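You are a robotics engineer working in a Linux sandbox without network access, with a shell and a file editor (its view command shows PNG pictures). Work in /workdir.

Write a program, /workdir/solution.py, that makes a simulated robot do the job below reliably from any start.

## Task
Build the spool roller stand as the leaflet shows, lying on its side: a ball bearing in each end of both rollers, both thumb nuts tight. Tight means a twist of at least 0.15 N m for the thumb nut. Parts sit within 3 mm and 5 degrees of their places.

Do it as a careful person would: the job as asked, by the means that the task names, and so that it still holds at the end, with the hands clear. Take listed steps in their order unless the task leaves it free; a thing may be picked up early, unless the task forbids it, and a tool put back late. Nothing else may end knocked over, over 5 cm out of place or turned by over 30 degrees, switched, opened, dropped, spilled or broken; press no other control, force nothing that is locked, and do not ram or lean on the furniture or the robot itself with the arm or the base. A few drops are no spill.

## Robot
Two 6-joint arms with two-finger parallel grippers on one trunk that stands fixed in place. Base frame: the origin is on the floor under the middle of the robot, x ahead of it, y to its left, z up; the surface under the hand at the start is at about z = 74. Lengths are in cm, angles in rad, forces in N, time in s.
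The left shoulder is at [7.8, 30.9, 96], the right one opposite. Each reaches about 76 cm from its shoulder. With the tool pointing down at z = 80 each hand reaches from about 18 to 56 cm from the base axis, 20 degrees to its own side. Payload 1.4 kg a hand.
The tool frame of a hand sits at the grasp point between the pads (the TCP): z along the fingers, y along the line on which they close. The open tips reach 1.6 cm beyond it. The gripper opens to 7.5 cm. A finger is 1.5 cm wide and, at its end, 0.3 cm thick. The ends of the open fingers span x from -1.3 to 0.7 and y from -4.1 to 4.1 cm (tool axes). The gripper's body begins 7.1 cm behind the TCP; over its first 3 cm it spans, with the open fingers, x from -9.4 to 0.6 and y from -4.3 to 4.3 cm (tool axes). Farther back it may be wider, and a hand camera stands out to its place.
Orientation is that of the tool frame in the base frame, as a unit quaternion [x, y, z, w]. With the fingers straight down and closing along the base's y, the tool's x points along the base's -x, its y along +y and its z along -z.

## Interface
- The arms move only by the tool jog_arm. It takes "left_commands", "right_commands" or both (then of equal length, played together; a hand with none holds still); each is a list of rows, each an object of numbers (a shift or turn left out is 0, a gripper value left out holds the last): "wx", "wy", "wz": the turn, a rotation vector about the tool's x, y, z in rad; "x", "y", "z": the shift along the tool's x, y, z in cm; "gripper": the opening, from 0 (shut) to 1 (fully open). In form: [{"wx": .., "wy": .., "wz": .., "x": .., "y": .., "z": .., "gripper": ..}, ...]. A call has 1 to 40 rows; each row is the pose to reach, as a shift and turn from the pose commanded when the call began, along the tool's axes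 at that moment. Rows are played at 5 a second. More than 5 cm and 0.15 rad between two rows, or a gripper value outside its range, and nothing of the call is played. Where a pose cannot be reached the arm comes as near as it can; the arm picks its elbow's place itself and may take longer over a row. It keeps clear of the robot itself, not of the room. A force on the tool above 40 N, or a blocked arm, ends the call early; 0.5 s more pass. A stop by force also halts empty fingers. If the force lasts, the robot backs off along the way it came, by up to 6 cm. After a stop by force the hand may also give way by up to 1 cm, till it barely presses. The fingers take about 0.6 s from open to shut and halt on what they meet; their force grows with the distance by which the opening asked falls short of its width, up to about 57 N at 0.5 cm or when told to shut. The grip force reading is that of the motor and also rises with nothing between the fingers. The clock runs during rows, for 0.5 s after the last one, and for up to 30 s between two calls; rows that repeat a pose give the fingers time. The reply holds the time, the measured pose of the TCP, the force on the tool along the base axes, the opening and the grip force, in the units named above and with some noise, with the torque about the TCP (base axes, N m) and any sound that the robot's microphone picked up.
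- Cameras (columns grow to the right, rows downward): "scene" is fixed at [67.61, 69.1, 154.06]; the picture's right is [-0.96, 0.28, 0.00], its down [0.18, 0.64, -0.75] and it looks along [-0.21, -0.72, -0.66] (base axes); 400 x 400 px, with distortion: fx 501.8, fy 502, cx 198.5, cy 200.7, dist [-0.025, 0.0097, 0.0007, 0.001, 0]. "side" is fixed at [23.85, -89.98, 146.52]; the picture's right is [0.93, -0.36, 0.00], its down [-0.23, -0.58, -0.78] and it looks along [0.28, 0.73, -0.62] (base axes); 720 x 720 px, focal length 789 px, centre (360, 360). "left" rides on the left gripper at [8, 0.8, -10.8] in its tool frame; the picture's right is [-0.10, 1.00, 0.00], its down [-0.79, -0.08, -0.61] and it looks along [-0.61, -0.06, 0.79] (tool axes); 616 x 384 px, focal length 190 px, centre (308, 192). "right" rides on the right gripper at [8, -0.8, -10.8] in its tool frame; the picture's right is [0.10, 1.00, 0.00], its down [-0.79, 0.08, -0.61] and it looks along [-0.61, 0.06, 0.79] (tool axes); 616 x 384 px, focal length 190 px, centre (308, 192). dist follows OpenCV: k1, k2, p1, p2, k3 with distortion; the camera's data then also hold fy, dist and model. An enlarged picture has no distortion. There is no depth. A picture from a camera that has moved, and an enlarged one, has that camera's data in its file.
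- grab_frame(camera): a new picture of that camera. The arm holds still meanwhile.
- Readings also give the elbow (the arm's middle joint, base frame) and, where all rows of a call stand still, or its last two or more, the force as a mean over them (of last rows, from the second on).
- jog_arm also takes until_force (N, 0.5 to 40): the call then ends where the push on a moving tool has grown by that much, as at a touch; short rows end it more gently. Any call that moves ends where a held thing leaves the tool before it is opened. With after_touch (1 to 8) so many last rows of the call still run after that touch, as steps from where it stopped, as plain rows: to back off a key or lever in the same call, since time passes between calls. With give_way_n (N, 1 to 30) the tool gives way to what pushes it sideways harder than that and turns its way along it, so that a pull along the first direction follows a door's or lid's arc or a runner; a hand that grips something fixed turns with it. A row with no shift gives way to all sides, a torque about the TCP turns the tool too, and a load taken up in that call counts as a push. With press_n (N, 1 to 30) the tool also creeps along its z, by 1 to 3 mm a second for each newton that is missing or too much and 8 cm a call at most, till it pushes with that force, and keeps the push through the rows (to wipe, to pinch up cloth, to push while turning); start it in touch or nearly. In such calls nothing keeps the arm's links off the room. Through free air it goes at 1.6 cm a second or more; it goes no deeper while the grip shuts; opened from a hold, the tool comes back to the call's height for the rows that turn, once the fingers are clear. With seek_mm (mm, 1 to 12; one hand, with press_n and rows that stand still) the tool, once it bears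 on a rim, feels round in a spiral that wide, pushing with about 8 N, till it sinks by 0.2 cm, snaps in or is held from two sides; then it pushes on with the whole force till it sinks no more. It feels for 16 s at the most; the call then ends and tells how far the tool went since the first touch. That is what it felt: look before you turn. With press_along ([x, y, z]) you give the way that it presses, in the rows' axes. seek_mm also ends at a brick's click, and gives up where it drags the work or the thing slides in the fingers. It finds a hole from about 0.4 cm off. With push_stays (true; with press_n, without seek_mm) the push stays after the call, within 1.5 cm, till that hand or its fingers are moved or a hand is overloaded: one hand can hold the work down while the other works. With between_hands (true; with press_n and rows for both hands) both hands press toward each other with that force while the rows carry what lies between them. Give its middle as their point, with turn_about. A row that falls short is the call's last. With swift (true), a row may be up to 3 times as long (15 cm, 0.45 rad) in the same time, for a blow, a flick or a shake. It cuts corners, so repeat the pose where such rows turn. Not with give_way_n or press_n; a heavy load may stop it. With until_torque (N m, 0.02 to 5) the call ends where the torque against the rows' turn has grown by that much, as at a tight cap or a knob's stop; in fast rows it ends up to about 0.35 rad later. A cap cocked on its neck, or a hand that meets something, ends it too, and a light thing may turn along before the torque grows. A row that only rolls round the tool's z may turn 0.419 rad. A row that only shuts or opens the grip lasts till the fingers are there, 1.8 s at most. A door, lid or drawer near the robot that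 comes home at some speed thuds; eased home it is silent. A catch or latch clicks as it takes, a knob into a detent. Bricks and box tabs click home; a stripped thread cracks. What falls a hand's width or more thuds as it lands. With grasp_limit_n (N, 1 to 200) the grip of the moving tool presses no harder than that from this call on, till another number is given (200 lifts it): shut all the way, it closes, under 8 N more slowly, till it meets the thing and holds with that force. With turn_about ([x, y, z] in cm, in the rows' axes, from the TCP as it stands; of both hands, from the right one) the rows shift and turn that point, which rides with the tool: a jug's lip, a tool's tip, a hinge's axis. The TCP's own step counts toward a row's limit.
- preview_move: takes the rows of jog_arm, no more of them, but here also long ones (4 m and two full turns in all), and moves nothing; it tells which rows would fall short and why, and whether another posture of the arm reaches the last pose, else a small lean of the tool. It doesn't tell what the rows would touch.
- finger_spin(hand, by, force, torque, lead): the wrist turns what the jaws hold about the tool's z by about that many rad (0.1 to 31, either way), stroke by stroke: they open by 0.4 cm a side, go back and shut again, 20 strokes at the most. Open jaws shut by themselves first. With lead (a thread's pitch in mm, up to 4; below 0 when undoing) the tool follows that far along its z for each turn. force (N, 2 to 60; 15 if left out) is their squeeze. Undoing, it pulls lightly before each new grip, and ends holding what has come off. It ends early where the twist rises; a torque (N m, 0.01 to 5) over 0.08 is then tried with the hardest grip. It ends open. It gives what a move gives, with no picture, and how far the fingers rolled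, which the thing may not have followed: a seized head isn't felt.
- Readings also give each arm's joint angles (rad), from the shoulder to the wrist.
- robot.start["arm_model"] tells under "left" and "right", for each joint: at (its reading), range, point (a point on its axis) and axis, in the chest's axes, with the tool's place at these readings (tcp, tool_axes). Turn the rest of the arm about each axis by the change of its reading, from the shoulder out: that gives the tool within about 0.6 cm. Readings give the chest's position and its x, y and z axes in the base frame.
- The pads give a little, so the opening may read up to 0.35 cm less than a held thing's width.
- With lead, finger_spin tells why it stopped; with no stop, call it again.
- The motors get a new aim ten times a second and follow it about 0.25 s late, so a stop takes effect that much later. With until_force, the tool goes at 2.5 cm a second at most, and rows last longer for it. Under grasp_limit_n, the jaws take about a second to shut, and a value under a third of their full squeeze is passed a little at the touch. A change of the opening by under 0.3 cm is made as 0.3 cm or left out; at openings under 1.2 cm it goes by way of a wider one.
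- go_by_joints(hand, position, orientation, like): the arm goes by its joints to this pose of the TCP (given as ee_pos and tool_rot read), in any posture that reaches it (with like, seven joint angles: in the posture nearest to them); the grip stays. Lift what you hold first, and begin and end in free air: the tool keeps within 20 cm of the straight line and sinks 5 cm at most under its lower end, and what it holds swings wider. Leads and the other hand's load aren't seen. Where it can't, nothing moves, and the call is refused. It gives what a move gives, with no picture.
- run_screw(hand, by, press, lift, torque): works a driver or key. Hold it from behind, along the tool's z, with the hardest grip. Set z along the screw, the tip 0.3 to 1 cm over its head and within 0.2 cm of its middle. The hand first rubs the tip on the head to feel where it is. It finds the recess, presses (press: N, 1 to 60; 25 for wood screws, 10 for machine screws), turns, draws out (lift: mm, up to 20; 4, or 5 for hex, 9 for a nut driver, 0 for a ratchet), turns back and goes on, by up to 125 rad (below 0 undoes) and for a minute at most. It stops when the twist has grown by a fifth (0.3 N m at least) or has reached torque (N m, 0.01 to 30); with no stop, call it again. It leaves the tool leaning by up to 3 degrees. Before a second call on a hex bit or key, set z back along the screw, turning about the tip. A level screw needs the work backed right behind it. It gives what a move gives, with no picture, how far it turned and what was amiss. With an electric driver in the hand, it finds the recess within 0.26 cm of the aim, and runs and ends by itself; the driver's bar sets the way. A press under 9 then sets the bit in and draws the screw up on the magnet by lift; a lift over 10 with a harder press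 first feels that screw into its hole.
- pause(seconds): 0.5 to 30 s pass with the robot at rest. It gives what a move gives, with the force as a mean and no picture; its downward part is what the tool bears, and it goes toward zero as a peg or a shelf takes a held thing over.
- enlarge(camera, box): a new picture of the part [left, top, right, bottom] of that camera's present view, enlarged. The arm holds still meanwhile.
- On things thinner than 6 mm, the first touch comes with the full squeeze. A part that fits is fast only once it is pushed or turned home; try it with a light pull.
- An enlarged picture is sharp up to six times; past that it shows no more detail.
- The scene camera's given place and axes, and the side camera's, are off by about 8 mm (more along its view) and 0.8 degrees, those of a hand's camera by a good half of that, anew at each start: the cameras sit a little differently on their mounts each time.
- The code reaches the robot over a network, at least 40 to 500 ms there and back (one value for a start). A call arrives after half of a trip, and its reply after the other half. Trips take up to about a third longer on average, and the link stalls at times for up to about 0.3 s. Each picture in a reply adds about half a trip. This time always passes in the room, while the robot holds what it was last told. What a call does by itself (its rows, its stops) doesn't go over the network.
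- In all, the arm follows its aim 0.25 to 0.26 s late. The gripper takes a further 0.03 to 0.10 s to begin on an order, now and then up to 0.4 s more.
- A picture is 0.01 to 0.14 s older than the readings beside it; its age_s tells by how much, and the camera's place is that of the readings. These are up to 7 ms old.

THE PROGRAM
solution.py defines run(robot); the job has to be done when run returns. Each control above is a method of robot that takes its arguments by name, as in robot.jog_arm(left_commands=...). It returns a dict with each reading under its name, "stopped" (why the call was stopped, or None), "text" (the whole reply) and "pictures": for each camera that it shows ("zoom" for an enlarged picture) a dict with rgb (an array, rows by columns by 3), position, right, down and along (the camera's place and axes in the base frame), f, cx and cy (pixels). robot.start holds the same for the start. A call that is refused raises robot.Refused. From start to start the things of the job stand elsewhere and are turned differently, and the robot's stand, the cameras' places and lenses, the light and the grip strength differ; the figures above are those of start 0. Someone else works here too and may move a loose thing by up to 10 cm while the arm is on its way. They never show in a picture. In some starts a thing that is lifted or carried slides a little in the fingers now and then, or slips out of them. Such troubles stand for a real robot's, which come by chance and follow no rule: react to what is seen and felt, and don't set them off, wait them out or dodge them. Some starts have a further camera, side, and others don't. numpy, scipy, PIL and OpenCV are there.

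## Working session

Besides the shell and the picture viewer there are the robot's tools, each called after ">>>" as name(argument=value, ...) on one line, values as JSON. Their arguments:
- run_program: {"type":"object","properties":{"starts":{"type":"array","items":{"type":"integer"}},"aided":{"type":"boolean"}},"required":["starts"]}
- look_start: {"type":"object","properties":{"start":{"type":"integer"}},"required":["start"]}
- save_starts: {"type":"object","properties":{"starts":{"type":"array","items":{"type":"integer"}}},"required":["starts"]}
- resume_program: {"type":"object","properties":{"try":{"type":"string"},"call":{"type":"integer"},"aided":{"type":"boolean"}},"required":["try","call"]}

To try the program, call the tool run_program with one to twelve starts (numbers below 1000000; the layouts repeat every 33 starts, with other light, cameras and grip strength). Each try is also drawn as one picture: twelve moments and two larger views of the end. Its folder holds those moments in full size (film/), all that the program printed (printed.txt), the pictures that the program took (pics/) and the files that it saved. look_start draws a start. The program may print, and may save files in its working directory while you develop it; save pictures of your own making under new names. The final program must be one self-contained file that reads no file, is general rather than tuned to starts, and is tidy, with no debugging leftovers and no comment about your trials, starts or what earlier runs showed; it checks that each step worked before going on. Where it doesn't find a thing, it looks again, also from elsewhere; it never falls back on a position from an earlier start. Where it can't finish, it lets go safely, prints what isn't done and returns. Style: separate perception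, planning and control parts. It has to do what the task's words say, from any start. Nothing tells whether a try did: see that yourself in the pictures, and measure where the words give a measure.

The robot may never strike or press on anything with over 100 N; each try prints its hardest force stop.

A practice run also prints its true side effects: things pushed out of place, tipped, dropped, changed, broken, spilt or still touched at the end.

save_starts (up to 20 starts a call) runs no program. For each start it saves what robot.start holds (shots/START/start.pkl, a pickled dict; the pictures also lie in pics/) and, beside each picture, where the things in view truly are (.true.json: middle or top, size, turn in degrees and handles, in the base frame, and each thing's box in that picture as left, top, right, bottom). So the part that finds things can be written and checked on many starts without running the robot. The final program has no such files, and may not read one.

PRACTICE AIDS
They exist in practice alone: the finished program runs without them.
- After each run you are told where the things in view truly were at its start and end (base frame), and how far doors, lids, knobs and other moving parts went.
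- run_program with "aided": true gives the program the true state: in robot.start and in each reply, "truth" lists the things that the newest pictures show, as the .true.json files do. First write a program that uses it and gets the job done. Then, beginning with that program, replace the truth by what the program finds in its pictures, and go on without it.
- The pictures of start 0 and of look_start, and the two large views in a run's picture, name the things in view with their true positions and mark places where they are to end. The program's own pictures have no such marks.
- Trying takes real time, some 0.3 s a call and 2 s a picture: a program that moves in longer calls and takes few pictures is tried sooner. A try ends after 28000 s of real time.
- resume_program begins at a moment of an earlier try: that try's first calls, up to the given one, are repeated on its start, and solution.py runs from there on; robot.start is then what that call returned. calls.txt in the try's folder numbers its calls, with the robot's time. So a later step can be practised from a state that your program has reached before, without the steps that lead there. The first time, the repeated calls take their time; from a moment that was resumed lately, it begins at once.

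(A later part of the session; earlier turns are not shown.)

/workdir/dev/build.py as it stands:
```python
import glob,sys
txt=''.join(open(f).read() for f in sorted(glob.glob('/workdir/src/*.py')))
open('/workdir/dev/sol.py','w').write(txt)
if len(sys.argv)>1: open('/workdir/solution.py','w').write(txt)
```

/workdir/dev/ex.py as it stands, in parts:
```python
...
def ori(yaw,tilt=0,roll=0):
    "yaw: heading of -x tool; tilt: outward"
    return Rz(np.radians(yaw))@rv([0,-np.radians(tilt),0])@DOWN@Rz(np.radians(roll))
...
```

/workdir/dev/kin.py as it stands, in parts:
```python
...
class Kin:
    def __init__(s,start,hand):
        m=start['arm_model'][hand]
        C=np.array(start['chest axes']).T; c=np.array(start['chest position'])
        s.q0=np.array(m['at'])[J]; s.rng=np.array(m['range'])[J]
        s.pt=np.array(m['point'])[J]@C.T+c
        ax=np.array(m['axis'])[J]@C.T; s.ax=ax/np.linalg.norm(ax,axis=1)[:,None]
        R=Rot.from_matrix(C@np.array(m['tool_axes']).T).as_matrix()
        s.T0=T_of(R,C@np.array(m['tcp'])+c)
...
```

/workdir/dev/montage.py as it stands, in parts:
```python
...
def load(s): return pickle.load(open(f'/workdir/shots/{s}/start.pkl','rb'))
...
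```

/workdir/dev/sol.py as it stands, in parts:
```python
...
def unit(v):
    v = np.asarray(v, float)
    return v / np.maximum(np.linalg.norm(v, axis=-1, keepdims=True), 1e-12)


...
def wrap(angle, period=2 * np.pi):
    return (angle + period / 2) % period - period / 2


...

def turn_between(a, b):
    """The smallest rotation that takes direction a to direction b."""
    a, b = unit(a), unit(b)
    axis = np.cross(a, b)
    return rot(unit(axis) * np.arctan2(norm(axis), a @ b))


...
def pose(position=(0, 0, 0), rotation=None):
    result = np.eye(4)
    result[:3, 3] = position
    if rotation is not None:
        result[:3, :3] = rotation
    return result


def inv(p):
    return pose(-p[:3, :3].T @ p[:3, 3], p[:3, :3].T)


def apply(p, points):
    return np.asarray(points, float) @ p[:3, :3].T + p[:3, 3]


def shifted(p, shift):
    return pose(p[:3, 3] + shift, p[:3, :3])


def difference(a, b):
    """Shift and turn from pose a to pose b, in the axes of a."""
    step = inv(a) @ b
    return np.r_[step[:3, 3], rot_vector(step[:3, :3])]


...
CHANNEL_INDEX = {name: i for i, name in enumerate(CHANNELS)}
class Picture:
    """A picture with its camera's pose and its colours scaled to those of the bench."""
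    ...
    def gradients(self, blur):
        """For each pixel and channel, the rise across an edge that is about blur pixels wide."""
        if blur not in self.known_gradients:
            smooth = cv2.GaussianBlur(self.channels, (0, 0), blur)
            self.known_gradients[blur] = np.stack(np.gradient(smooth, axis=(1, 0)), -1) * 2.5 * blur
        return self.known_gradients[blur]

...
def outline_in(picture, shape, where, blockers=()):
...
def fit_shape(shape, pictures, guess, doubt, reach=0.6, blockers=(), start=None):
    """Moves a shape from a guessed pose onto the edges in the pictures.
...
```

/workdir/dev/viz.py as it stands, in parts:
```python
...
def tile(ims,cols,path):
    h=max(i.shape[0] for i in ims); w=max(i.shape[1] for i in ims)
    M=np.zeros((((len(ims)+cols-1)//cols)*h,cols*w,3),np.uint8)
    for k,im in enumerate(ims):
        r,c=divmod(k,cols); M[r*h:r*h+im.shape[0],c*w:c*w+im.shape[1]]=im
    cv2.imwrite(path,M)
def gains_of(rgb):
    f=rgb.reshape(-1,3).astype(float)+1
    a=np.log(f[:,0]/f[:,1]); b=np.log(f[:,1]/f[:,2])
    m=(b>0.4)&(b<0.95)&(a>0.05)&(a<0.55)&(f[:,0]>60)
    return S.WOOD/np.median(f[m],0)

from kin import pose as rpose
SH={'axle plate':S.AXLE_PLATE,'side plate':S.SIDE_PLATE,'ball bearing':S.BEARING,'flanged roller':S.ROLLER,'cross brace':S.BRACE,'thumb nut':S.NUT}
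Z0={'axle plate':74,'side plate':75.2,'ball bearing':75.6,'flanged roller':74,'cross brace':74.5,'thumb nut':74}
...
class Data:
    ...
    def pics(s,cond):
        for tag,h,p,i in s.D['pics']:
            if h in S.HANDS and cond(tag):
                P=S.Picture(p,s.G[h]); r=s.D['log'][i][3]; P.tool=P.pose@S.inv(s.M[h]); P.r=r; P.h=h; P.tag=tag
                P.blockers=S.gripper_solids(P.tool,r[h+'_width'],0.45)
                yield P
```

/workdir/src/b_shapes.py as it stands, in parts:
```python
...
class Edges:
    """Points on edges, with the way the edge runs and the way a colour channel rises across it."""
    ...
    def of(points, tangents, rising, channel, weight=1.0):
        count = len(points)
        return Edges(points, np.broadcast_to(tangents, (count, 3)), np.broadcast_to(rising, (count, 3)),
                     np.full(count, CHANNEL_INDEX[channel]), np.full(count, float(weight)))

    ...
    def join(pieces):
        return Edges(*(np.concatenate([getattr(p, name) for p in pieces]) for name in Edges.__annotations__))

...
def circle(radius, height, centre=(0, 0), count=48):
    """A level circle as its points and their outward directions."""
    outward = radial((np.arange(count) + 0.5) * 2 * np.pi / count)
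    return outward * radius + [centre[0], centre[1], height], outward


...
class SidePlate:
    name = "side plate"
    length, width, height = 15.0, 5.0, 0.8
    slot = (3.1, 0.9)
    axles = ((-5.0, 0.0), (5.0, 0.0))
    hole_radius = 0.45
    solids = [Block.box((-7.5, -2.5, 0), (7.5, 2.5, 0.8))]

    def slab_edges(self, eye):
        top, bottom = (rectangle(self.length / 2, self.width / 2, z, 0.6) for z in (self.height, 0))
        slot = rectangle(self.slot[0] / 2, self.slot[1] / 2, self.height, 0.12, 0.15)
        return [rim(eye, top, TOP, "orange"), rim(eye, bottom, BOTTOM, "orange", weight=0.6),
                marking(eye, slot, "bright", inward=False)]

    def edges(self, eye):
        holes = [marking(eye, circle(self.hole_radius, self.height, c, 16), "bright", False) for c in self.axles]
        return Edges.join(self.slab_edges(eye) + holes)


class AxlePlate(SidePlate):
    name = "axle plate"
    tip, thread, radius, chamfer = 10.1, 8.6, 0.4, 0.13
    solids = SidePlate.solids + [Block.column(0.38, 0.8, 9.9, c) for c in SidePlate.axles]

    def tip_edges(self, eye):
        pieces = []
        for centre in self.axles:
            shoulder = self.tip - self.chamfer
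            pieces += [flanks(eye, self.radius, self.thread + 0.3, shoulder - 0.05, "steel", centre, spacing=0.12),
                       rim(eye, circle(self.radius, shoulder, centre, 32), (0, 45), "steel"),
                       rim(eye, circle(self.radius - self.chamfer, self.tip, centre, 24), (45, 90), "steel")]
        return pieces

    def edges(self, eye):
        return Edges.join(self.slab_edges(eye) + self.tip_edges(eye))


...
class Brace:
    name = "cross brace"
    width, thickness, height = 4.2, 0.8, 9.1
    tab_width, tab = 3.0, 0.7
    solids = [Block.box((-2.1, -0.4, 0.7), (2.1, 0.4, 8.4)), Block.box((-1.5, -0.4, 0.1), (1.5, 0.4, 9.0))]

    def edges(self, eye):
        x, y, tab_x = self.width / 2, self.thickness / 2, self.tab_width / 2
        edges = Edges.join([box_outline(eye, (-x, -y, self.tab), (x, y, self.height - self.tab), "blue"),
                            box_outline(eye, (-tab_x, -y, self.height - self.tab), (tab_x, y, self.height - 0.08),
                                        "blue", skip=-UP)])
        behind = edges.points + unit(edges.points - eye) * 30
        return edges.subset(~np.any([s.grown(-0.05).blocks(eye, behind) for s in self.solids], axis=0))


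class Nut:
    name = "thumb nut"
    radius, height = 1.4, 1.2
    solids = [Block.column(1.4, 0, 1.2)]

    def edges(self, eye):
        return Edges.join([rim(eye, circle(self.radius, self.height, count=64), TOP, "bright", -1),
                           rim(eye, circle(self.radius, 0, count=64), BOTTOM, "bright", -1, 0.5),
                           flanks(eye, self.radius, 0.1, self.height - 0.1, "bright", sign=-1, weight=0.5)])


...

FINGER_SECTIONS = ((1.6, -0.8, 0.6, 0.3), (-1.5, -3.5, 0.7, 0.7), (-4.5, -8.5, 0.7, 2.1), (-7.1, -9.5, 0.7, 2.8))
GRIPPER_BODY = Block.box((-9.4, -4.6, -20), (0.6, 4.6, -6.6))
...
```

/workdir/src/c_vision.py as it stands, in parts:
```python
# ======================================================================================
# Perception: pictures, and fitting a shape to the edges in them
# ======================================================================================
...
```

```bash
cd /workdir; cat dev/t3.py dev/t4.py dev/t5.py dev/fric.py; ls view start0/pics
```

```text
import sys,pickle; sys.path.insert(0,'/workdir/dev')
import numpy as np, cv2, sol as S, viz, time
np.set_printoptions(precision=2,suppress=True,linewidth=200)
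class Scene:
    def __init__(s,th):
        s.th=th; s.solids=[]
        for sh,w in th:
            for b in sh.solids:
                n=b.normals@w[:3,:3].T; s.solids.append(S.Block(n,b.offsets+n@w[:3,3]))
    def edges(s,eye): return S.Edges.join([sh.edges(S.apply(S.inv(w),eye)).moved(w) for sh,w in s.th])
run=sys.argv[1]
D=viz.Data(run); th=viz.things(D.start['truth'])
O=S.pose([40,0,74]); th=[(sh,S.inv(O)@w) for sh,w in th]
pics=list(D.pics(lambda t:'_w' in t)); sc=Scene(th)
poses=[]
for P in pics:
    # search over camera rotation about TCP
    best=None
    gs=[S.pose(P.tool[:3,3],S.rot_z(a*S.DEG))@S.pose(-P.tool[:3,3])@O for a in(-4,0,4)]
    src=[];dst=[]
    for sh,w in th:
        g=O@w; o=S.outline_in(P,sh,g)
        if o is None or len(o.pixels)<30 or sh is S.BEARING: continue
        b,score=S.search_shape(sh,P,[g],3.5)
        if score>.35: 
            c=o.edges.points.mean(0); src.append(S.apply(g,c)); dst.append(P.project(S.apply(b,c)))
    cands=[]
    if len(src)>=2:
        from scipy.optimize import least_squares
        c=S.pose(P.tool[:3,3])
        f=lambda x: np.r_[(P.project(S.apply(c@S.pose(x[:3],S.rot(x[3:]))@S.inv(c),np.array(src)))-dst).ravel()/2,x[:3]/.6,x[3:]/.07]
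        x=least_squares(f,np.zeros(6),loss='cauchy').x
        g=c@S.pose(x[:3],S.rot(x[3:]))@S.inv(c)@O
        F=S.fit_shape(sc,[P],g,[2,2,2,.1,.1,.1],reach=0.8)
    else: F=S.Fit(O)
    poses.append(F)
for it in range(3):
    ok=[(P,F) for P,F in zip(pics,poses) if F.good(.6,120)]
    for k,(sh,w) in enumerate(th):
        pp=[]
        for P,F in ok:
            Q=S.Picture.__new__(S.Picture); Q.__dict__=dict(P.__dict__); E=S.inv(F.pose); Q.pose=E@P.pose; Q.blockers=[(b,E@x) for b,x in P.blockers]; pp.append(Q)
        f=S.fit_shape(sh,pp,w,[.02,.02,.002,1e-4,1e-4,.005],reach=0.2); th[k]=(sh,f.pose)
    sc=Scene(th)
    poses=[S.fit_shape(sc,[P],F.pose,[2,2,2,.1,.1,.1],reach=0.3) for P,F in zip(pics,poses)]
out=[]
for P,F in zip(pics,poses):
    E=O@S.inv(F.pose); tcp=P.tool[:3,3]; q=np.array(P.r[P.h+'_joint angles'])[[0,1,3,4,5,6]]
    print(P.tag.ljust(12),'%.2f %3d'%(F.support,F.count),'tcp',S.apply(E,tcp)-tcp,'rot',S.rot_vector(E[:3,:3])/S.DEG,'tool',P.tool[:3,:3].T@S.rot_vector(E[:3,:3])/S.DEG,'sd %.2f'%(np.sqrt(np.diag(F.spread))[3:].max()*57),q)
    if F.good(.6,120): out.append((P.h,P.tag,q,P.tool,P.pose,E@P.pose,F.spread,F.pose,P.r))
pickle.dump((out,[(sh.name,O@w) for sh,w in th]),open(f'/workdir/runs/{run}/cal.pkl','wb'))
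viz.tile([viz.draw(viz.base(P),P,sc,F.pose) for P,F in list(zip(pics,poses))[::5][:9]],3,'/workdir/view/a.png')
import sys,pickle; sys.path.insert(0,'/workdir/dev')
import numpy as np, sol as S, viz
from kin import *
from scipy.optimize import least_squares
np.set_printoptions(precision=2,suppress=True,linewidth=200)
for run in ('007_start1','007_start3','007_start19'):
    D=viz.Data(run); out,th=pickle.load(open(f'/workdir/runs/{run}/cal.pkl','rb'))
    for h in S.HANDS:
        K=Kin(D.start,h); rows=[o for o in out if o[0]==h]
        qs=[K.ik(o[3],o[2])[0] for o in rows]
        def grav(q):
            T,Jm=K.fk(q,True)
            # torque from weight at wrist-ish point
            p=S.apply(T,[-4.5,0,-14]); A=Jm[3:].T; v=Jm[:3].T+np.cross(A,p-T[:3,3])
            return -v[:,2]/40
        gs=[grav(q) for q in qs]
        def res(x,mode,raw=False):
            R=[]
            for o,q,g in zip(rows,qs,gs):
                dq=x[:6].copy()
                if 'g' in mode: dq+=x[12:18]*g
                if 's' in mode: dq+=x[18:24]*(q-np.mean(qs,0))
                T=K.fk(q+dq)
                if 'b' in mode: T=S.stepped(np.eye(4),x[24:30]*[1,1,1,.1,.1,.1])@T
                C=T@D.M[h]@S.pose(x[6:9],S.rot(x[9:12]))
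                Tt=o[5]@S.inv(D.M[h]); Tm=C@S.inv(D.M[h])
                e=np.r_[Tt[:3,3]-Tm[:3,3],S.rot_vector(Tt[:3,:3]@Tm[:3,:3].T)/S.DEG]
                R.append(e)
            R=np.array(R)
            if raw: return R
            return np.r_[(R/[.07,.07,.07,.15,.15,.15]).ravel(),x[:6]/.05,x[6:9]/.4,x[9:12]/.01,x[12:18]/.05,x[18:24]/.03,x[24:30]/.3]
        for mode in ('','g','s','b','gsb'):
            x=least_squares(res,np.zeros(30),args=(mode,),loss='soft_l1').x
            R=res(x,mode,True)
            print(run[4:],h,mode.ljust(3),len(rows),'rms',np.sqrt((R**2).mean(0)),'dq',x[:6]/S.DEG,'cam',x[6:9],x[9:12]/S.DEG, x[12:18]/S.DEG if 'g' in mode else '')
import sys,pickle; sys.path.insert(0,'/workdir/dev')
import numpy as np, cv2, sol as S, viz
np.set_printoptions(precision=2,suppress=True,linewidth=200)
class Fing:
    solids=[]
    def __init__(s,w,V): s.w=w; s.V=V
    def edges(s,eye):
        V=s.V; P=[]
        for side in(-1,1):
            for a,b,rise,inner,n in ((0,1,(0,0,1),0,3),(2,3,(0,1,0),0,20),(4,5,(0,1,0),0,16),(6,7,(0,-1,0),1,6),(8,9,(0,-1,0),1,16)):
                if inner and side*eye[1]>s.w/2-0.3: continue
                A=(V[a]+[0,s.w/2,0])*[1,side,1];B=(V[b]+[0,s.w/2,0])*[1,side,1]
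                P.append(S.Edges.of(np.linspace(A,B,n),S.unit(B-A),np.array(rise)*[1,side,1],'bright',3 if n==3 else 1))
        return S.Edges.join(P)
V=np.array([(0.3,0.06,1.6),(0.3,0.18,1.6),(0.45,0.3,1.2),(0.6,0.6,-1.2),(0.6,0.75,-1.9),(0.6,1.6,-3.6),(0.1,0,1.6),(-0.6,0,1.6),(-1.1,0,1.2),(-3.3,0,-1.2)],float)
V0=V.copy()
groups=[]
for run in ('007_start1','007_start3','007_start19'):
    D=viz.Data(run)
    for h in S.HANDS:
        ps=list(D.pics(lambda t:t.startswith(h+'_f')))
        for P in ps:
            P.blockers=[]; P.pose=D.M[h].copy(); P.w=P.r[h+'_width']
        # init
        best=None
        for dz in np.arange(-1.5,1.6,.3):
            g=S.pose(D.M[h][:3,2]*dz)
            P=ps[0]; o=S.outline_in(P,Fing(P.w,V),g)
            gr=P.gradients(2)[:,:,S.CHANNEL_INDEX['bright']]
            for du in range(-50,51,2):
                for dv in range(-50,51,2):
                    u=np.clip(np.round(o.pixels+[du,dv]).astype(int),0,P.size-1); sc=np.clip((gr[u[:,1],u[:,0]]*o.normals).sum(1)/.2,0,1).mean()
                    if best is None or sc>best[0]: best=(sc,S.shifted(g,D.M[h][:3,:2]@[du,dv]/o.scale))
        groups.append([run,h,ps,best[1]])
for it in range(14):
    reach=[.3,.3,.2,.2,.15,.1,.1,.1][min(it,7)]
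    n=30+6*len(groups); H=np.zeros((n,n)); b=np.zeros(n); E=[]
    for gi,(run,h,ps,T) in enumerate(groups):
        for P in ps:
            if P.w<.5: continue
            sh=Fing(P.w,V); m=S.measure_edges(sh,T,P,reach,()); o=S.outline_in(P,sh,T)
            A=np.zeros((len(m[0]),n)); A[:,30+6*gi:36+6*gi]=m[2]
            seen=P.sees(S.apply(T,sh.edges(S.apply(S.inv(T),P.pose[:3,3])).points))
            for k in range(30):
                V2=V.copy(); V2.flat[k]+=1e-3
                d=(Fing(P.w,V2).edges(S.apply(S.inv(T),P.pose[:3,3])).points[seen]-o.edges.points)/1e-3
                A[:,k]=(d*m[2][:,:3]).sum(1)
            w=m[1]*m[3]/(1+(m[0]/(m[4]*.3))**2)
            H+=A.T@(A*w[:,None]); b+=A.T@(w*m[0]); E.append(np.abs(m[0][m[1]]))
        x=S.difference(np.eye(4),T); s=1/np.array([.3,.3,.3,.005,.005,.005])**2; i=np.arange(30+6*gi,36+6*gi); H[i,i]+=s; b[i]-=s*x
    s=np.ones((10,3))/.15**2; s[6:,1]=1e6; s[:2]=1e3; s[0:2,2]=1e6; s=s.ravel(); H[np.arange(30),np.arange(30)]+=s; b[:30]-=s*(V-V0).ravel()
    x=np.linalg.solve(H,b); V+=x[:30].reshape(10,3)
    for gi,g in enumerate(groups): g[3]=S.stepped(g[3],x[30+6*gi:36+6*gi])
print(np.median(np.concatenate(E))); print(V)
ims=[]
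for run,h,ps,T in groups:
    M=ps[0].pose; x=S.difference(M,S.inv(T)@M); print(run,h,'cam',x[:3],x[3:]/S.DEG,[P.w for P in ps])
    for P in ps[0],ps[2]: ims.append(viz.draw(viz.base(P),P,Fing(P.w,V),T))
viz.tile(ims[:9],3,'/workdir/view/a.png')
pickle.dump(V,open('/workdir/dev/V.pkl','wb'))
import sys,pickle; sys.path.insert(0,'/workdir/dev')
from ex import *
D=pickle.load(open(sys.argv[1]+'/log.pkl','rb'))
st=D['start']; K={h:Kin(st,h) for h in('left','right')}
prev={h:joints(st,h) for h in K}
for tag,h,cmd,r in D['log']:
    q=joints(r,h); qc,e=K[h].ik(cmd,q)
    if tag: print(tag.ljust(3),r['t'],h[0],str((1000*(qc-prev[h])).round(0).astype(int)).ljust(32),str((1000*(q-qc)).round(0).astype(int)).ljust(26),(np.array(r[h+'_ee_pos'])-cmd[:3,3]).round(2), r[h+'_force'],'lim' if qc[3]>1.53 else '')
    prev[h]=qc
start0/pics:
000_left.json
000_left.png
000_right.json
000_right.png
000_scene.json
000_scene.png
000_side.json
000_side.png

view:
a.png
b.png
m_left_0.png
m_left_18.png
m_left_27.png
m_left_9.png
m_right_0.png
m_right_18.png
m_right_27.png
m_right_9.png
m_scene_0.png
m_scene_12.png
m_scene_24.png
```

View /workdir/start0/pics/000_side.png

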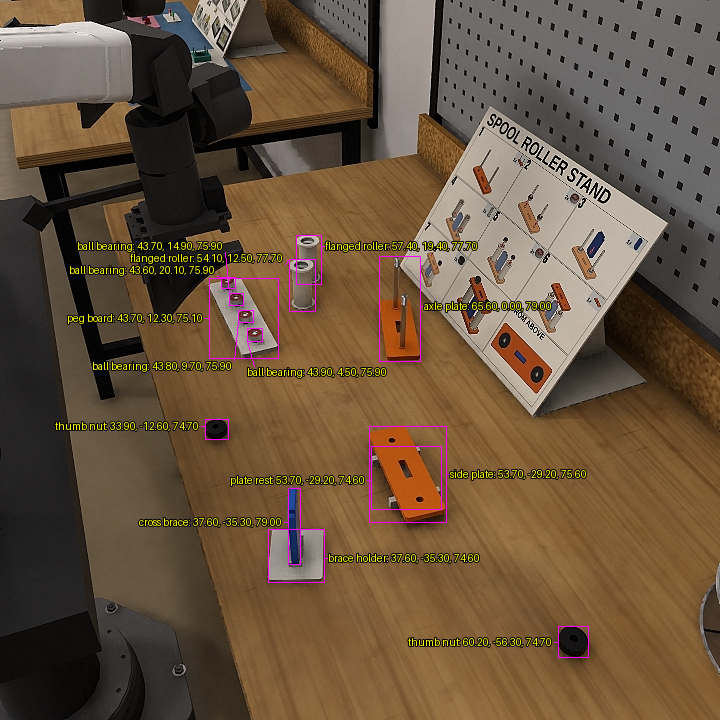

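View /workdir/start0/pics/000_right.png

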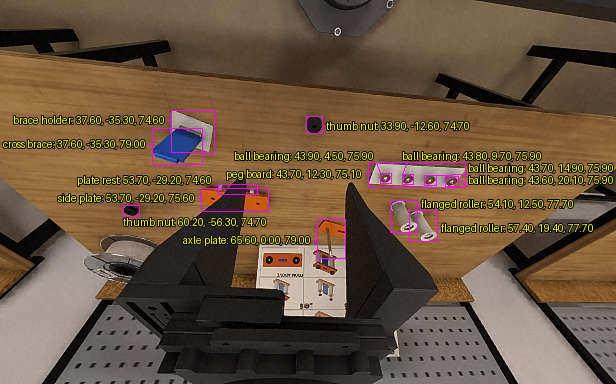

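```bash
cd /workdir; python3 - <<'E'
import json,glob,pickle,numpy as np,cv2
def truth(s):
    d={}
    for f in glob.glob(f'shots/{s}/pics/*.true.json'):
        j=json.load(open(f)); j=j if isinstance(j,list) else j.get('things',j)
        for t in j: d[(t['name'],tuple(t['centre']))]=t
    return list(d.values())
print(set(t['name'] for s in range(33) for t in truth(s)))
for t in truth(0)+truth(5): print({k:v for k,v in t.items() if k!='box'})
ims=[]
col={'axle plate':(0,0,255),'side plate':(0,140,255),'cross brace':(255,0,0),'thumb nut':(0,0,0),'flanged roller':(0,160,0),'ball bearing':(200,0,200)}
for s in range(33):
    im=np.full((190,300,3),255,np.uint8); P=lambda x,y:(int(150-2*y),int(190-2*x))
    for sg in(-1,1): cv2.circle(im,P(6,sg*30),90,(200,200,200))
    for t in truth(s):
        c=t['centre'];sz=t.get('size',[1,1,1]);a=np.radians(t.get('yaw',0));R=np.array([[np.cos(a),-np.sin(a)],[np.sin(a),np.cos(a)]])
        pts=[P(*(R@[i*sz[0]/2,j*sz[1]/2]+c[:2])) for i,j in((1,1),(1,-1),(-1,-1),(-1,1))]
        cv2.polylines(im,[np.array(pts)],True,col.get(t['name'],(130,130,130)))
    cv2.putText(im,str(s),(3,14),0,.5,(0,0,0)); im[-1]=0; im[:,-1]=0; ims.append(im)
import sys; sys.path.insert(0,'dev'); import viz; viz.tile(ims,6,'view/a.png')
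st=pickle.load(open('shots/0/start.pkl','rb')); print(st['arm_model']['right']); print({k:(v if k!='rgb' else v.shape) for k,v in st['pictures']['right'].items()})
E
```

```text
{'side plate', 'plate rest', 'brace holder', 'ball bearing', 'flanged roller', 'thumb nut', 'cross brace', 'peg board', 'leaflet', 'axle plate'}
{'name': 'axle plate', 'centre': [65.6, 0.0, 79.0], 'size': [15.0, 5.0, 10.1], 'yaw': -108.0, 'tilt': 0, 'foot_top_z': [74.0, 84.1]}
{'name': 'ball bearing', 'centre': [43.6, 20.1, 75.9], 'size': [2.2, 2.2, 0.7], 'yaw': -89.0, 'tilt': 0, 'foot_top_z': [75.6, 76.3]}
{'name': 'flanged roller', 'centre': [54.1, 12.5, 77.7], 'size': [3.8, 3.8, 7.4], 'yaw': -86.0, 'tilt': 0, 'foot_top_z': [74.0, 81.4]}
{'name': 'ball bearing', 'centre': [43.8, 9.7, 75.9], 'size': [2.2, 2.2, 0.7], 'yaw': -89.0, 'tilt': 0, 'foot_top_z': [75.6, 76.3]}
{'name': 'ball bearing', 'centre': [43.7, 14.9, 75.9], 'size': [2.2, 2.2, 0.7], 'yaw': -89.0, 'tilt': 0, 'foot_top_z': [75.6, 76.3]}
{'name': 'flanged roller', 'centre': [57.4, 19.4, 77.7], 'size': [3.8, 3.8, 7.4], 'yaw': 95.0, 'tilt': 0, 'foot_top_z': [74.0, 81.4]}
{'name': 'ball bearing', 'centre': [43.9, 4.5, 75.9], 'size': [2.2, 2.2, 0.7], 'yaw': -89.0, 'tilt': 0, 'foot_top_z': [75.6, 76.3]}
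{'name': 'cross brace', 'centre': [37.6, -35.3, 79.0], 'size': [4.2, 0.8, 9.1], 'yaw': -110.0, 'tilt': 0, 'foot_top_z': [74.5, 83.6]}
{'name': 'side plate', 'centre': [53.7, -29.2, 75.6], 'size': [15.0, 5.0, 0.8], 'yaw': -95.0, 'tilt': 0, 'foot_top_z': [75.2, 76.0]}
{'name': 'thumb nut', 'centre': [33.9, -12.6, 74.7], 'size': [2.8, 2.8, 1.4], 'yaw': 112.0, 'tilt': 0, 'foot_top_z': [74.0, 75.4]}
{'name': 'thumb nut', 'centre': [60.2, -56.3, 74.7], 'size': [2.8, 2.8, 1.4], 'yaw': -28.0, 'tilt': 0, 'foot_top_z': [74.0, 75.4]}
{'name': 'brace holder', 'centre': [37.6, -35.3, 74.6], 'size': [7.0, 6.0, 1.2], 'yaw': -110.0, 'tilt': 0, 'foot_top_z': [74.0, 75.2]}
{'name': 'plate rest', 'centre': [53.7, -29.2, 74.6], 'size': [11.0, 6.4, 1.2], 'yaw': -95.0, 'tilt': 0, 'foot_top_z': [74.0, 75.2]}
{'name': 'peg board', 'centre': [43.7, 12.3, 75.1], 'size': [20.8, 5.6, 2.2], 'yaw': -89.0, 'tilt': 0, 'foot_top_z': [74.0, 76.2]}
{'name': 'axle plate', 'centre': [40.2, -22.0, 79.0], 'size': [15.0, 5.0, 10.1], 'yaw': 127.0, 'tilt': 0, 'foot_top_z': [74.0, 84.1]}
{'name': 'ball bearing', 'centre': [44.6, 22.0, 75.9], 'size': [2.2, 2.2, 0.7], 'yaw': -106.0, 'tilt': 0, 'foot_top_z': [75.6, 76.3]}
{'name': 'flanged roller', 'centre': [55.5, 2.5, 77.7], 'size': [3.8, 3.8, 7.4], 'yaw': -153.0, 'tilt': 0, 'foot_top_z': [74.0, 81.4]}
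{'name': 'ball bearing', 'centre': [41.7, 12.0, 75.9], 'size': [2.2, 2.2, 0.7], 'yaw': -106.0, 'tilt': 0, 'foot_top_z': [75.6, 76.3]}
{'name': 'ball bearing', 'centre': [43.2, 17.0, 75.9], 'size': [2.2, 2.2, 0.7], 'yaw': -106.0, 'tilt': 0, 'foot_top_z': [75.6, 76.3]}
{'name': 'flanged roller', 'centre': [46.1, 45.0, 77.7], 'size': [3.8, 3.8, 7.4], 'yaw': -51.0, 'tilt': 0, 'foot_top_z': [74.0, 81.4]}
{'name': 'ball bearing', 'centre': [40.3, 7.0, 75.9], 'size': [2.2, 2.2, 0.7], 'yaw': -106.0, 'tilt': 0, 'foot_top_z': [75.6, 76.3]}
{'name': 'cross brace', 'centre': [54.5, -34.7, 79.0], 'size': [4.2, 0.8, 9.1], 'yaw': -85.0, 'tilt': 0, 'foot_top_z': [74.5, 83.6]}
{'name': 'side plate', 'centre': [55.7, -20.7, 75.6], 'size': [15.0, 5.0, 0.8], 'yaw': -92.0, 'tilt': 0, 'foot_top_z': [75.2, 76.0]}
{'name': 'thumb nut', 'centre': [39.2, -6.4, 74.7], 'size': [2.8, 2.8, 1.4], 'yaw': 64.0, 'tilt': 0, 'foot_top_z': [74.0, 75.4]}
{'name': 'thumb nut', 'centre': [46.1, -38.0, 74.7], 'size': [2.8, 2.8, 1.4], 'yaw': -74.0, 'tilt': 0, 'foot_top_z': [74.0, 75.4]}
{'name': 'plate rest', 'centre': [55.7, -20.7, 74.6], 'size': [11.0, 6.4, 1.2], 'yaw': -92.0, 'tilt': 0, 'foot_top_z': [74.0, 75.2]}
{'name': 'brace holder', 'centre': [54.5, -34.7, 74.6], 'size': [7.0, 6.0, 1.2], 'yaw': -85.0, 'tilt': 0, 'foot_top_z': [74.0, 75.2]}
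{'name': 'peg board', 'centre': [42.4, 14.5, 75.1], 'size': [20.8, 5.6, 2.2], 'yaw': -106.0, 'tilt': 0, 'foot_top_z': [74.0, 76.2]}
{'at': [0.46112, 0.13491, 0.0, 1.61181, 1.38858, 1.56957, 0.45361], 'range': [[-2.58309, 3.01942], [-1.53589, 2.05949], [0.0, 0.0], [0.03491, 3.05433], [-1.53589, 1.53589], [0.03491, 3.10669], [-2.05949, 2.05949]], 'point': [[6.0, -30.0, -4.09], [7.79, -29.11, 0.0], [7.79, -29.11, 0.0], [10.97, -27.53, 26.16], [33.52, -16.33, 27.78], [37.09, -14.55, 20.4], [33.57, -16.3, 16.85]], 'axis': [[0.0, 0.0, 1.0], [-0.4449, 0.8956, 0.0], [0.0, 0.0, 0.0], [-0.4449, 0.8956, 0.0], [-0.4449, 0.8956, 0.0], [-0.8956, -0.4449, -0.0061], [0.0049, 0.0038, -1.0]], 'slides': [False, False, False, False, False, False, False], 'tcp': [29.24, -16.28, 3.72], 'tool_axes': [[-1.0, -0.0075, -0.0049], [-0.0075, 1.0, 0.0037], [0.0049, 0.0038, -1.0]]}
{'position': array([ 21.3 , -17.06, 110.39]), 'right': array([-0.1066,  0.9943,  0.0051]), 'down': array([0.7838, 0.0809, 0.6158]), 'along': array([ 0.6119,  0.0696, -0.7879]), 'f': 190.2, 'cx': 308.0, 'cy': 192.0, 'age_s': 0.046, 'rgb': (384, 616, 3)}
```

View /workdir/view/a.png

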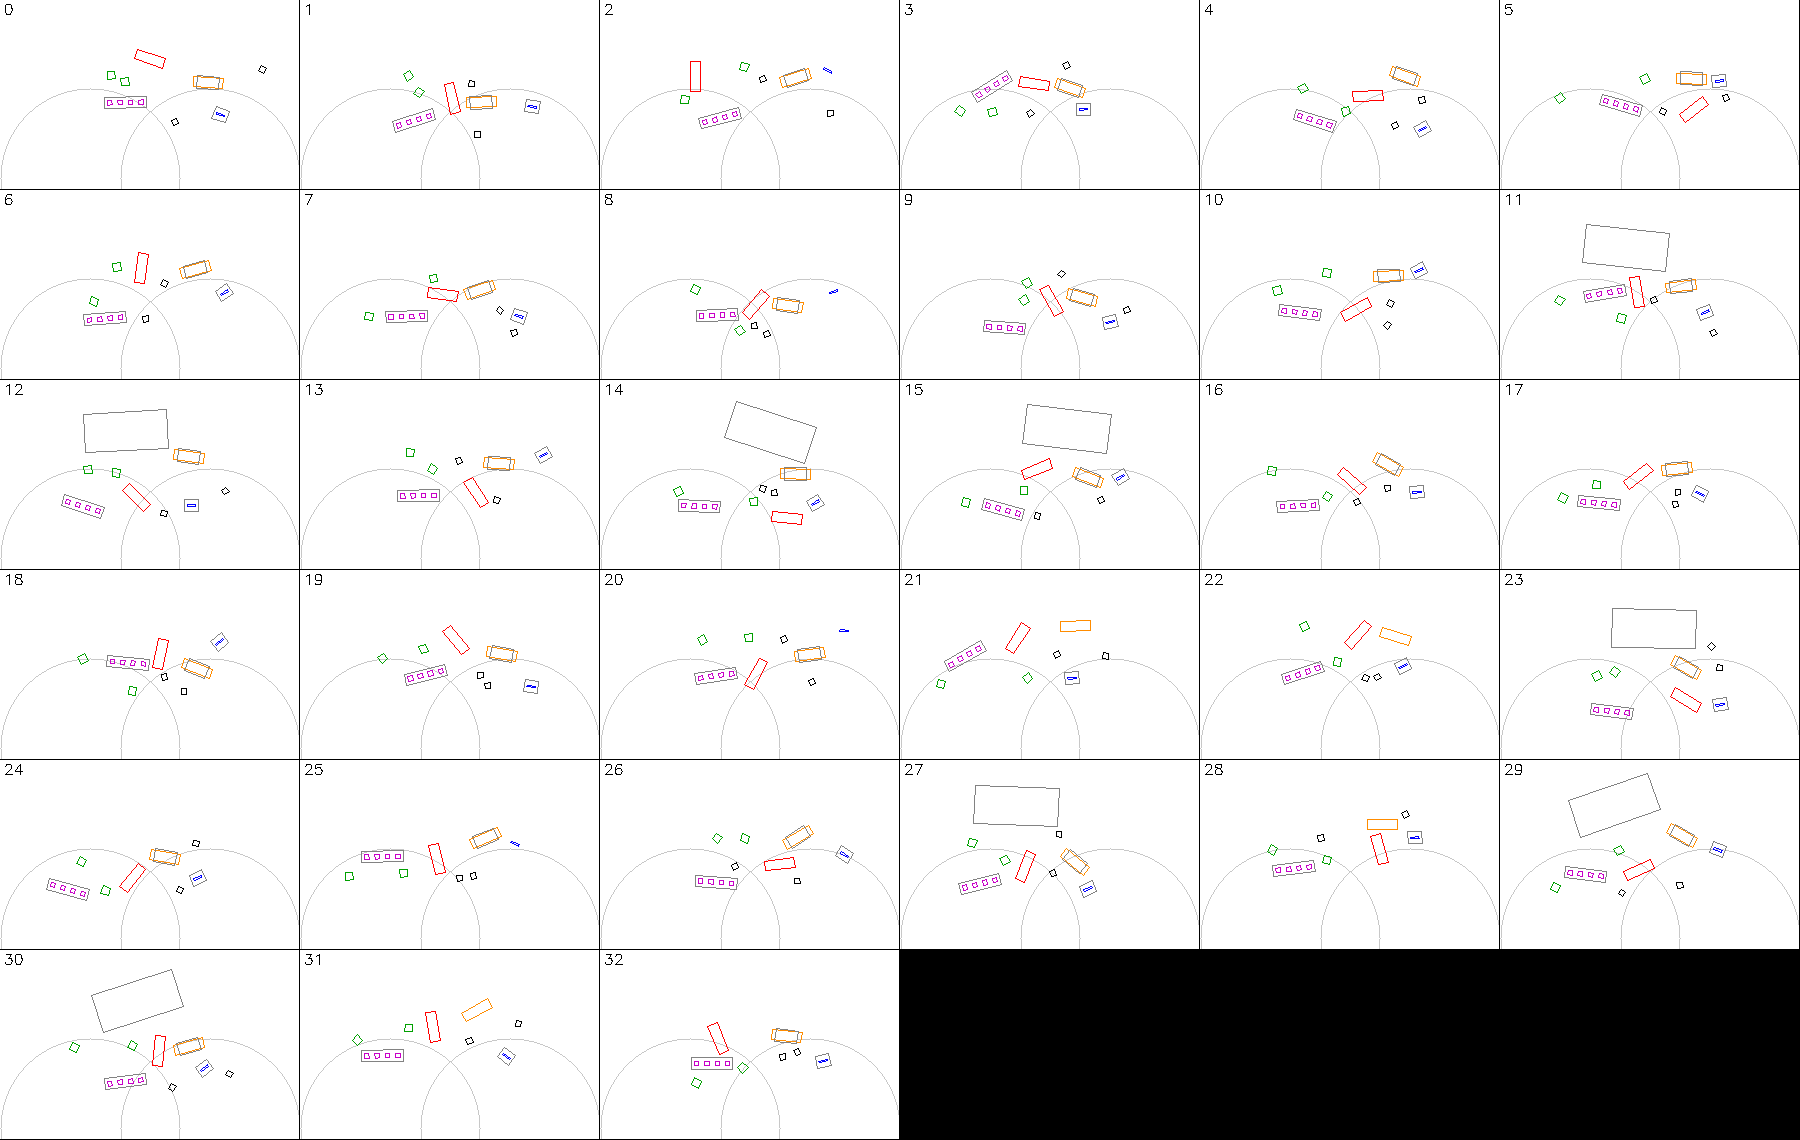

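```bash
cd /workdir
cat > src/b2_chain.py <<'E'


# ======================================================================================
# Geometry: the arms
# ======================================================================================

def skew(v):
    return np.cross(np.eye(3), v)


def poses(positions, rotations):
    """Like pose, for any number of them."""
    result = np.zeros(np.shape(rotations)[:-2] + (4, 4))
    result[..., :3, :3], result[..., :3, 3], result[..., 3, 3] = rotations, positions, 1
    return result


class Chain:
    """The kinematics of one arm as its readings describe it; all methods take whole batches."""

    def __init__(self, start, hand):
        model = start["arm_model"][hand]
        chest = pose(start["chest position"], nearest_rotation(np.transpose(start["chest axes"])))
        used = [i for i, (low, high) in enumerate(model["range"]) if high > low]
        self.home = np.array(model["at"])[used]
        self.low, self.high = np.array(model["range"])[used].T
        self.points = apply(chest, np.array(model["point"])[used])
        self.axes = unit(np.array(model["axis"])[used] @ chest[:3, :3].T)
        self.tool = chest @ pose(model["tcp"], nearest_rotation(np.transpose(model["tool_axes"])))
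        self.shoulder = self.points[0]
        self.generators = np.zeros((len(used), 4, 4))
        for generator, axis, point in zip(self.generators, self.axes, self.points):
            generator[:3, :3], generator[:3, 3] = skew(axis), np.cross(point, axis)

    def links(self, joints):
        """How each link has moved from its home; the links are the first axis of the result."""
        turns = np.moveaxis(np.asarray(joints) - self.home, -1, 0)[..., None, None]
        steps = [np.eye(4) + np.sin(t) * g + (1 - np.cos(t)) * (g @ g) for t, g in zip(turns, self.generators)]
        return np.array(list(itertools.accumulate(steps, np.matmul)))

    def forward(self, joints):
        return self.links(joints)[-1] @ self.tool

    def motion(self, joints):
        """The tool's pose, and the shift and turn that each joint gives the tool's point."""
        links = self.links(joints)
        tool = links[-1] @ self.tool
        axes = np.einsum("j...ab,jb->j...a", links[..., :3, :3], self.axes)
        points = np.einsum("j...ab,jb->j...a", links[..., :3, :3], self.points) + links[..., :3, 3]
        return tool, np.moveaxis(np.concatenate([np.cross(axes, tool[..., :3, 3] - points), axes], -1), 0, -1)

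    def bearing(self, points):
        away = np.asarray(points)[..., :2] - self.shoulder[:2]
        return np.arctan2(away[..., 1], away[..., 0])

    def seed(self, targets):
        """The home posture, swung round to each target and rolled like it."""
        joints = np.tile(self.home, (len(targets), 1))
        swing = wrap(self.bearing(targets[:, :3, 3]) - self.bearing(self.tool[:3, 3]))
        joints[:, 0] += swing * np.sign(self.axes[0, 2])
        turn = np.swapaxes(self.forward(joints)[:, :3, :3], 1, 2) @ targets[:, :3, :3]
        roll = np.arctan2(turn[:, 1, 0] - turn[:, 0, 1], turn[:, 0, 0] + turn[:, 1, 1])
        joints[:, -1] = wrap(joints[:, -1] + roll * np.sign(self.axes[-1] @ self.tool[:3, 2]))
        return joints

    def inverse(self, targets, seed=None):
        """The joints for each target, whatever their limits, and whether they do reach it."""
        batch = np.reshape(targets, (-1, 4, 4))
        joints = self.seed(batch) if seed is None else np.array(np.broadcast_to(seed, (len(batch), 6)))
        scale = np.array([1, 1, 1, 20, 20, 20])
        busy = np.arange(len(batch))
        for _ in range(25):
            tool, motion = self.motion(joints[busy])
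            turn = Rotation.from_matrix(batch[busy, :3, :3] @ np.swapaxes(tool[:, :3, :3], 1, 2)).as_rotvec()
            miss = np.hstack([batch[busy, :3, 3] - tool[:, :3, 3], turn]) * scale
            off = np.abs(miss).max(1) > 1e-3
            busy, miss, motion = busy[off], miss[off], motion[off] * scale[:, None]
            if not len(busy):
                break
            back = np.swapaxes(motion, 1, 2)
            step = np.linalg.solve(back @ motion + 0.3 * np.eye(6), back @ miss[..., None])[..., 0]
            joints[busy] += step / np.maximum(1, np.abs(step).max(1, keepdims=True) / 0.4)
        shape = np.shape(targets)[:-2]
        return joints.reshape(shape + (6,)), ~np.isin(np.arange(len(batch)), busy).reshape(shape)

    def room(self, joints):
        """How far the joint that is nearest to a limit is from it."""
        return np.minimum(joints - self.low, self.high - joints).min(-1)
E
python3 - <<'E'
import re
p='/workdir/src/a_base.py'; s=open(p).read()
s=s.replace('''def turn_between(a, b):''','''def nearest_rotation(matrix):
    return Rotation.from_matrix(matrix).as_matrix()


def turn_between(a, b):''')
open(p,'w').write(s)
E
mv src/b2_chain.py src/b_zchain.py
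python3 dev/build.py; cd dev; python3 - <<'E'
import sol as S, pickle, numpy as np, time
from ex import ori
np.set_printoptions(precision=2,suppress=True,linewidth=200)
st=pickle.load(open('../shots/0/start.pkl','rb'))
C=S.Chain(st,'right')
T=np.array([S.pose([6+r,-30,z],ori(yaw,tilt)) for z in(75.5,78,82,86,90,94,98) for yaw in (0,90) for tilt in (0,10,20,30,40,50) for r in np.arange(10,75,.5)])
t=time.time(); q,ok=C.inverse(T); print(len(T),time.time()-t)
good=(ok&(C.room(q)>0.03)&(q[:,2]<2.8)).reshape(7,2,6,-1); r=np.arange(10,75,.5)
for i,z in enumerate((75.5,78,82,86,90,94,98)):
    print(z,[(float(r[g].min()),float(r[g].max())) for g in good[i,0]],[float(r[g].max()) for g in good[i,1]])
t=time.time()
for i in range(100): C.inverse(T[40],q[41])
print((time.time()-t)/100, q[40], q[60],q[70])
E
```

```text
10920 0.5108139514923096
75.5 [(12.5, 49.0), (16.5, 53.0), (21.0, 57.5), (25.0, 61.5), (29.0, 65.5), (32.5, 69.0)] [53.0, 53.0, 53.0, 52.5, 52.0, 50.5]
78 [(11.5, 48.5), (15.5, 53.0), (20.0, 57.0), (24.5, 61.5), (29.0, 65.5), (32.5, 69.0)] [53.0, 53.0, 53.0, 52.5, 51.5, 50.5]
82 [(10.0, 48.0), (12.5, 52.0), (17.0, 56.5), (22.5, 61.0), (27.5, 65.0), (32.0, 69.0)] [52.0, 52.5, 52.0, 51.5, 51.0, 49.0]
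86 [(10.0, 47.0), (10.0, 51.0), (11.0, 55.5), (17.5, 60.0), (24.0, 64.0), (30.0, 68.0)] [51.0, 51.0, 51.0, 50.5, 49.0, 47.0]
90 [(10.0, 45.0), (10.0, 50.0), (10.0, 54.0), (10.0, 58.5), (10.0, 63.0), (25.5, 67.5)] [49.0, 49.0, 48.5, 48.0, 46.5, 44.0]
94 [(10.0, 42.0), (10.0, 48.0), (10.0, 52.5), (10.0, 57.0), (10.0, 62.0), (11.5, 66.0)] [46.0, 46.0, 45.5, 44.5, 42.5, 38.0]Traceback (most recent call last):
  File "<stdin>", line 10, in <module>
    return umr_maximum(a, axis, None, out, keepdims, initial, where)
ValueError: zero-size array to reduction operation maximum which has no identity
```

```bash
cd /workdir; python3 - <<'E'
p='/workdir/src/b_shapes.py'; s=open(p).read()
s=s.replace('''FINGER_SECTIONS =''','''class FingerOutline:
    """The fingers as their own camera sees them, dark against the bench; the origin is the TCP."""
    solids = []
    lines = (((0.62, 0.06, 1.6), (0.67, 0.16, 1.6), (0, 0, 1), 3),          # from, to, way out, points
             ((0.65, 0.35, 1.21), (0.66, 0.77, -1.17), (0, 1, 0), 20),
             ((0.70, 1.01, -1.8), (0.72, 1.73, -3.55), (0, 1, 0), 16),
             ((0.43, 0.0, 1.62), (-0.27, 0.0, 1.62), (0, -1, 0), 6),
             ((-0.85, 0.0, 1.27), (-2.74, 0.0, -1.32), (0, -1, 0), 16))

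    def __init__(self, opening):
        self.opening = opening

    def edges(self, eye):
        pieces = []
        for side, (first, last, way_out, count) in itertools.product((-1, 1), self.lines):
            if way_out[1] < 0 and side * eye[1] > self.opening / 2 - 0.3:
                continue
            mirror = np.array([1, side, 1])
            points = (np.linspace(first, last, count) + [0, self.opening / 2, 0]) * mirror
            pieces.append(Edges.of(points, unit(points[-1] - points[0]), way_out * mirror, "bright",
                                   3 if way_out[2] else 1))
        return Edges.join(pieces)


FINGER_SECTIONS =''')
open(p,'w').write(s)
E
python3 dev/build.py; cd dev; cat > t6.py <<'E'
import sol as S, pickle, numpy as np, viz
from kin import pose as rp
np.set_printoptions(precision=2,suppress=True,linewidth=200)
R={h:[] for h in S.HANDS}
for s in range(40):
    st=pickle.load(open(f'../shots/{s}/start.pkl','rb'))
    for h in S.HANDS:
        P=S.Picture(st['pictures'][h],viz.gains_of(st['pictures'][h]['rgb'])); M=S.inv(rp(st,h))@P.pose; P.pose=M
        sh=S.FingerOutline(st[h+'_width']); best=(0,None)
        gr=P.gradients(1)[:,:,S.CHANNEL_INDEX['bright']]
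        sh_=np.stack(np.meshgrid(np.arange(-15,16),np.arange(-15,16)),-1).reshape(-1,2)
        for dz in np.arange(-1.5,1.6,.25):
            g=S.pose(M[:3,2]*dz); o=S.outline_in(P,sh,g)
            u=np.round(o.pixels+sh_[:,None]).astype(int); sc=np.clip((gr[u[...,1],u[...,0]]*o.normals).sum(-1)/.15,0,1).mean(1)
            if sc.max()>best[0]: best=(sc.max(),S.shifted(g,M[:3,:2]@sh_[sc.argmax()]/o.scale))
        F=S.fit_shape(sh,[P],np.eye(4),[1,1,1,.003,.003,.003],reach=.2,start=best[1])
        x=S.difference(M,S.inv(F.pose)@M); R[h].append(np.r_[x[:3],F.support,M[:3,3],st['pictures'][h]['f']])
for h in R:
    r=np.array(R[h]); ok=r[:,3]>.6; print(h,ok.sum(),r[ok].mean(0),r[ok].std(0), np.abs(r[ok]).max(0))
E
python3 t6.py
```

```text
left 40 [  0.04  -0.22   0.07   0.99   7.97   0.79 -10.76 190.2 ] [0.27 0.29 0.62 0.02 0.08 0.09 0.02 0.  ] [  0.62   0.94   1.31   1.     8.12   0.92  10.79 190.2 ]
right 40 [  0.    -0.14   0.03   0.99   7.98  -0.78 -10.71 190.2 ] [0.33 0.26 0.5  0.03 0.07 0.07 0.02 0.  ] [  0.69   0.83   1.22   1.     8.09   0.9   10.74 190.2 ]
```

```bash
cd /workdir/dev; python3 - <<'E'
import sol as S, pickle, numpy as np, viz
from kin import pose as rp
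np.set_printoptions(precision=3,suppress=True,linewidth=200)
M0=None
for s in range(6):
    st=pickle.load(open(f'../shots/{s}/start.pkl','rb'))
    h='right'; P=S.Picture(st['pictures'][h],np.ones(3)); M=S.inv(rp(st,h))@P.pose; C=S.Chain(st,h); M2=S.inv(C.tool)@P.pose
    if M0 is None: M0=M
    print(M[:3,3],S.difference(M0,M)[3:],M2[:3,3],S.difference(M0,M2)[3:])
D=viz.Data('007_start1')
for h in S.HANDS:
    X=np.array([np.r_[(M:=S.inv(rp(P.r,h))@P.pose)[:3,3],S.difference(D.M[h],M)[3:]] for P in D.pics(lambda t:t.startswith(h))])
    print(h,D.M[h][:3,3],X.mean(0),X.std(0)); print(X[:7])
print(D.D['log'][5][3])
E
```

```text
[  7.882  -0.674 -10.73 ] [0. 0. 0.] [  7.9    -0.689 -10.702] [-0.001  0.     0.   ]
[  7.931  -0.726 -10.714] [ 0.    -0.002 -0.003] [  7.926  -0.749 -10.733] [ 0.    -0.002 -0.002]
[  8.092  -0.707 -10.697] [-0.002 -0.003  0.001] [  8.088  -0.704 -10.704] [-0.001 -0.002  0.002]
[  8.06   -0.732 -10.689] [-0.001 -0.002 -0.   ] [  8.07   -0.735 -10.686] [-0.002 -0.002 -0.002]
[  7.943  -0.875 -10.684] [-0.004 -0.001 -0.001] [  7.928  -0.888 -10.693] [-0.003 -0.001 -0.001]
[  8.092  -0.71  -10.685] [ 0.    -0.004  0.001] [  8.083  -0.759 -10.705] [-0.001 -0.002  0.001]
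left [  7.867   0.798 -10.751] [  7.911   0.825 -10.748   0.      0.001  -0.001] [0.048 0.052 0.018 0.001 0.001 0.001]
[[  7.837   0.77  -10.751   0.002   0.001  -0.001]
 [  7.847   0.777 -10.742   0.002   0.001  -0.   ]
 [  7.847   0.767 -10.742   0.001   0.001  -0.001]
 [  7.855   0.777 -10.754   0.001   0.001  -0.001]
 [  7.859   0.75  -10.746   0.001   0.003  -0.   ]
 [  7.906   0.832 -10.772  -0.     -0.001  -0.   ]
 [  7.998   0.889 -10.766  -0.001   0.001  -0.001]]
right [  7.931  -0.726 -10.714] [  7.94   -0.747 -10.706  -0.      0.001   0.002] [0.031 0.051 0.02  0.001 0.001 0.001]
[[  7.94   -0.698 -10.703   0.     -0.      0.   ]
 [  7.959  -0.7   -10.725  -0.     -0.001   0.001]
 [  7.916  -0.713 -10.697   0.001  -0.      0.001]
 [  7.924  -0.675 -10.72    0.001  -0.002   0.002]
 [  7.964  -0.713 -10.675  -0.001   0.001  -0.001]
 [  7.9    -0.786 -10.727   0.      0.001   0.003]
 [  7.915  -0.723 -10.722  -0.      0.      0.001]]
{'stopped': None, 'text': "t: 12.5\nleft_ee_pos: [27.55, 43.62, 96.66]\nleft_tool_rot: [-0.178, 0.981, 0.019, 0.082]\nleft_force: [0.0, -1.0, 0.1]\nleft_mean force: [-0.78, -0.28, 0.23]\nleft_moment: [0.0, 0.05, 0.04]\nleft_width: 7.51\nleft_gripper_force: 0.1\nleft_joint angles: [-0.548, -0.054, 0.0, 1.915, 1.114, 1.548, -0.188]\nleft_elbow: [6.5, 30.29, 122.41]\nright_ee_pos: [32.94, -25.15, 91.91]\nright_tool_rot: [0.002, 0.996, 0.001, 0.084]\nright_force: [2.0, 0.1, 0.1]\nright_mean force: [2.43, 0.63, 0.25]\nright_moment: [0.01, 0.04, -0.02]\nright_width: 0.0\nright_gripper_force: 40.2\nright_joint angles: [0.168, 0.045, 0.0, 2.007, 0.923, 1.599, 0.171]\nright_elbow: [9.19, -29.5, 122.4]\nright joints allow a turn about the tool's z of: [1.92, -2.269]\nchest position: [-0.0, 0.02, 95.99]\nchest axes: [[1.0, 0.0, 0.0], [0.0, 1.0,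 0.0], [0.0, 0.0, 1.0]]", 't': 12.5, 'left_ee_pos': [27.55, 43.62, 96.66], 'left_tool_rot': [-0.178, 0.981, 0.019, 0.082], 'left_force': [0.0, -1.0, 0.1], 'left_mean force': [-0.78, -0.28, 0.23], 'left_moment': [0.0, 0.05, 0.04], 'left_width': 7.51, 'left_gripper_force': 0.1, 'left_joint angles': [-0.548, -0.054, 0.0, 1.915, 1.114, 1.548, -0.188], 'left_elbow': [6.5, 30.29, 122.41], 'right_ee_pos': [32.94, -25.15, 91.91], 'right_tool_rot': [0.002, 0.996, 0.001, 0.084], 'right_force': [2.0, 0.1, 0.1], 'right_mean force': [2.43, 0.63, 0.25], 'right_moment': [0.01, 0.04, -0.02], 'right_width': 0.0, 'right_gripper_force': 40.2, 'right_joint angles': [0.168, 0.045, 0.0, 2.007, 0.923, 1.599, 0.171], 'right_elbow': [9.19, -29.5, 122.4], "right joints allow a turn about the tool's z of": [1.92, -2.269], 'chest position': [-0.0, 0.02, 95.99], 'chest axes': [[1.0, 0.0, 0.0], [0.0, 1.0, 0.0], [0.0, 0.0, 1.0]]}
```

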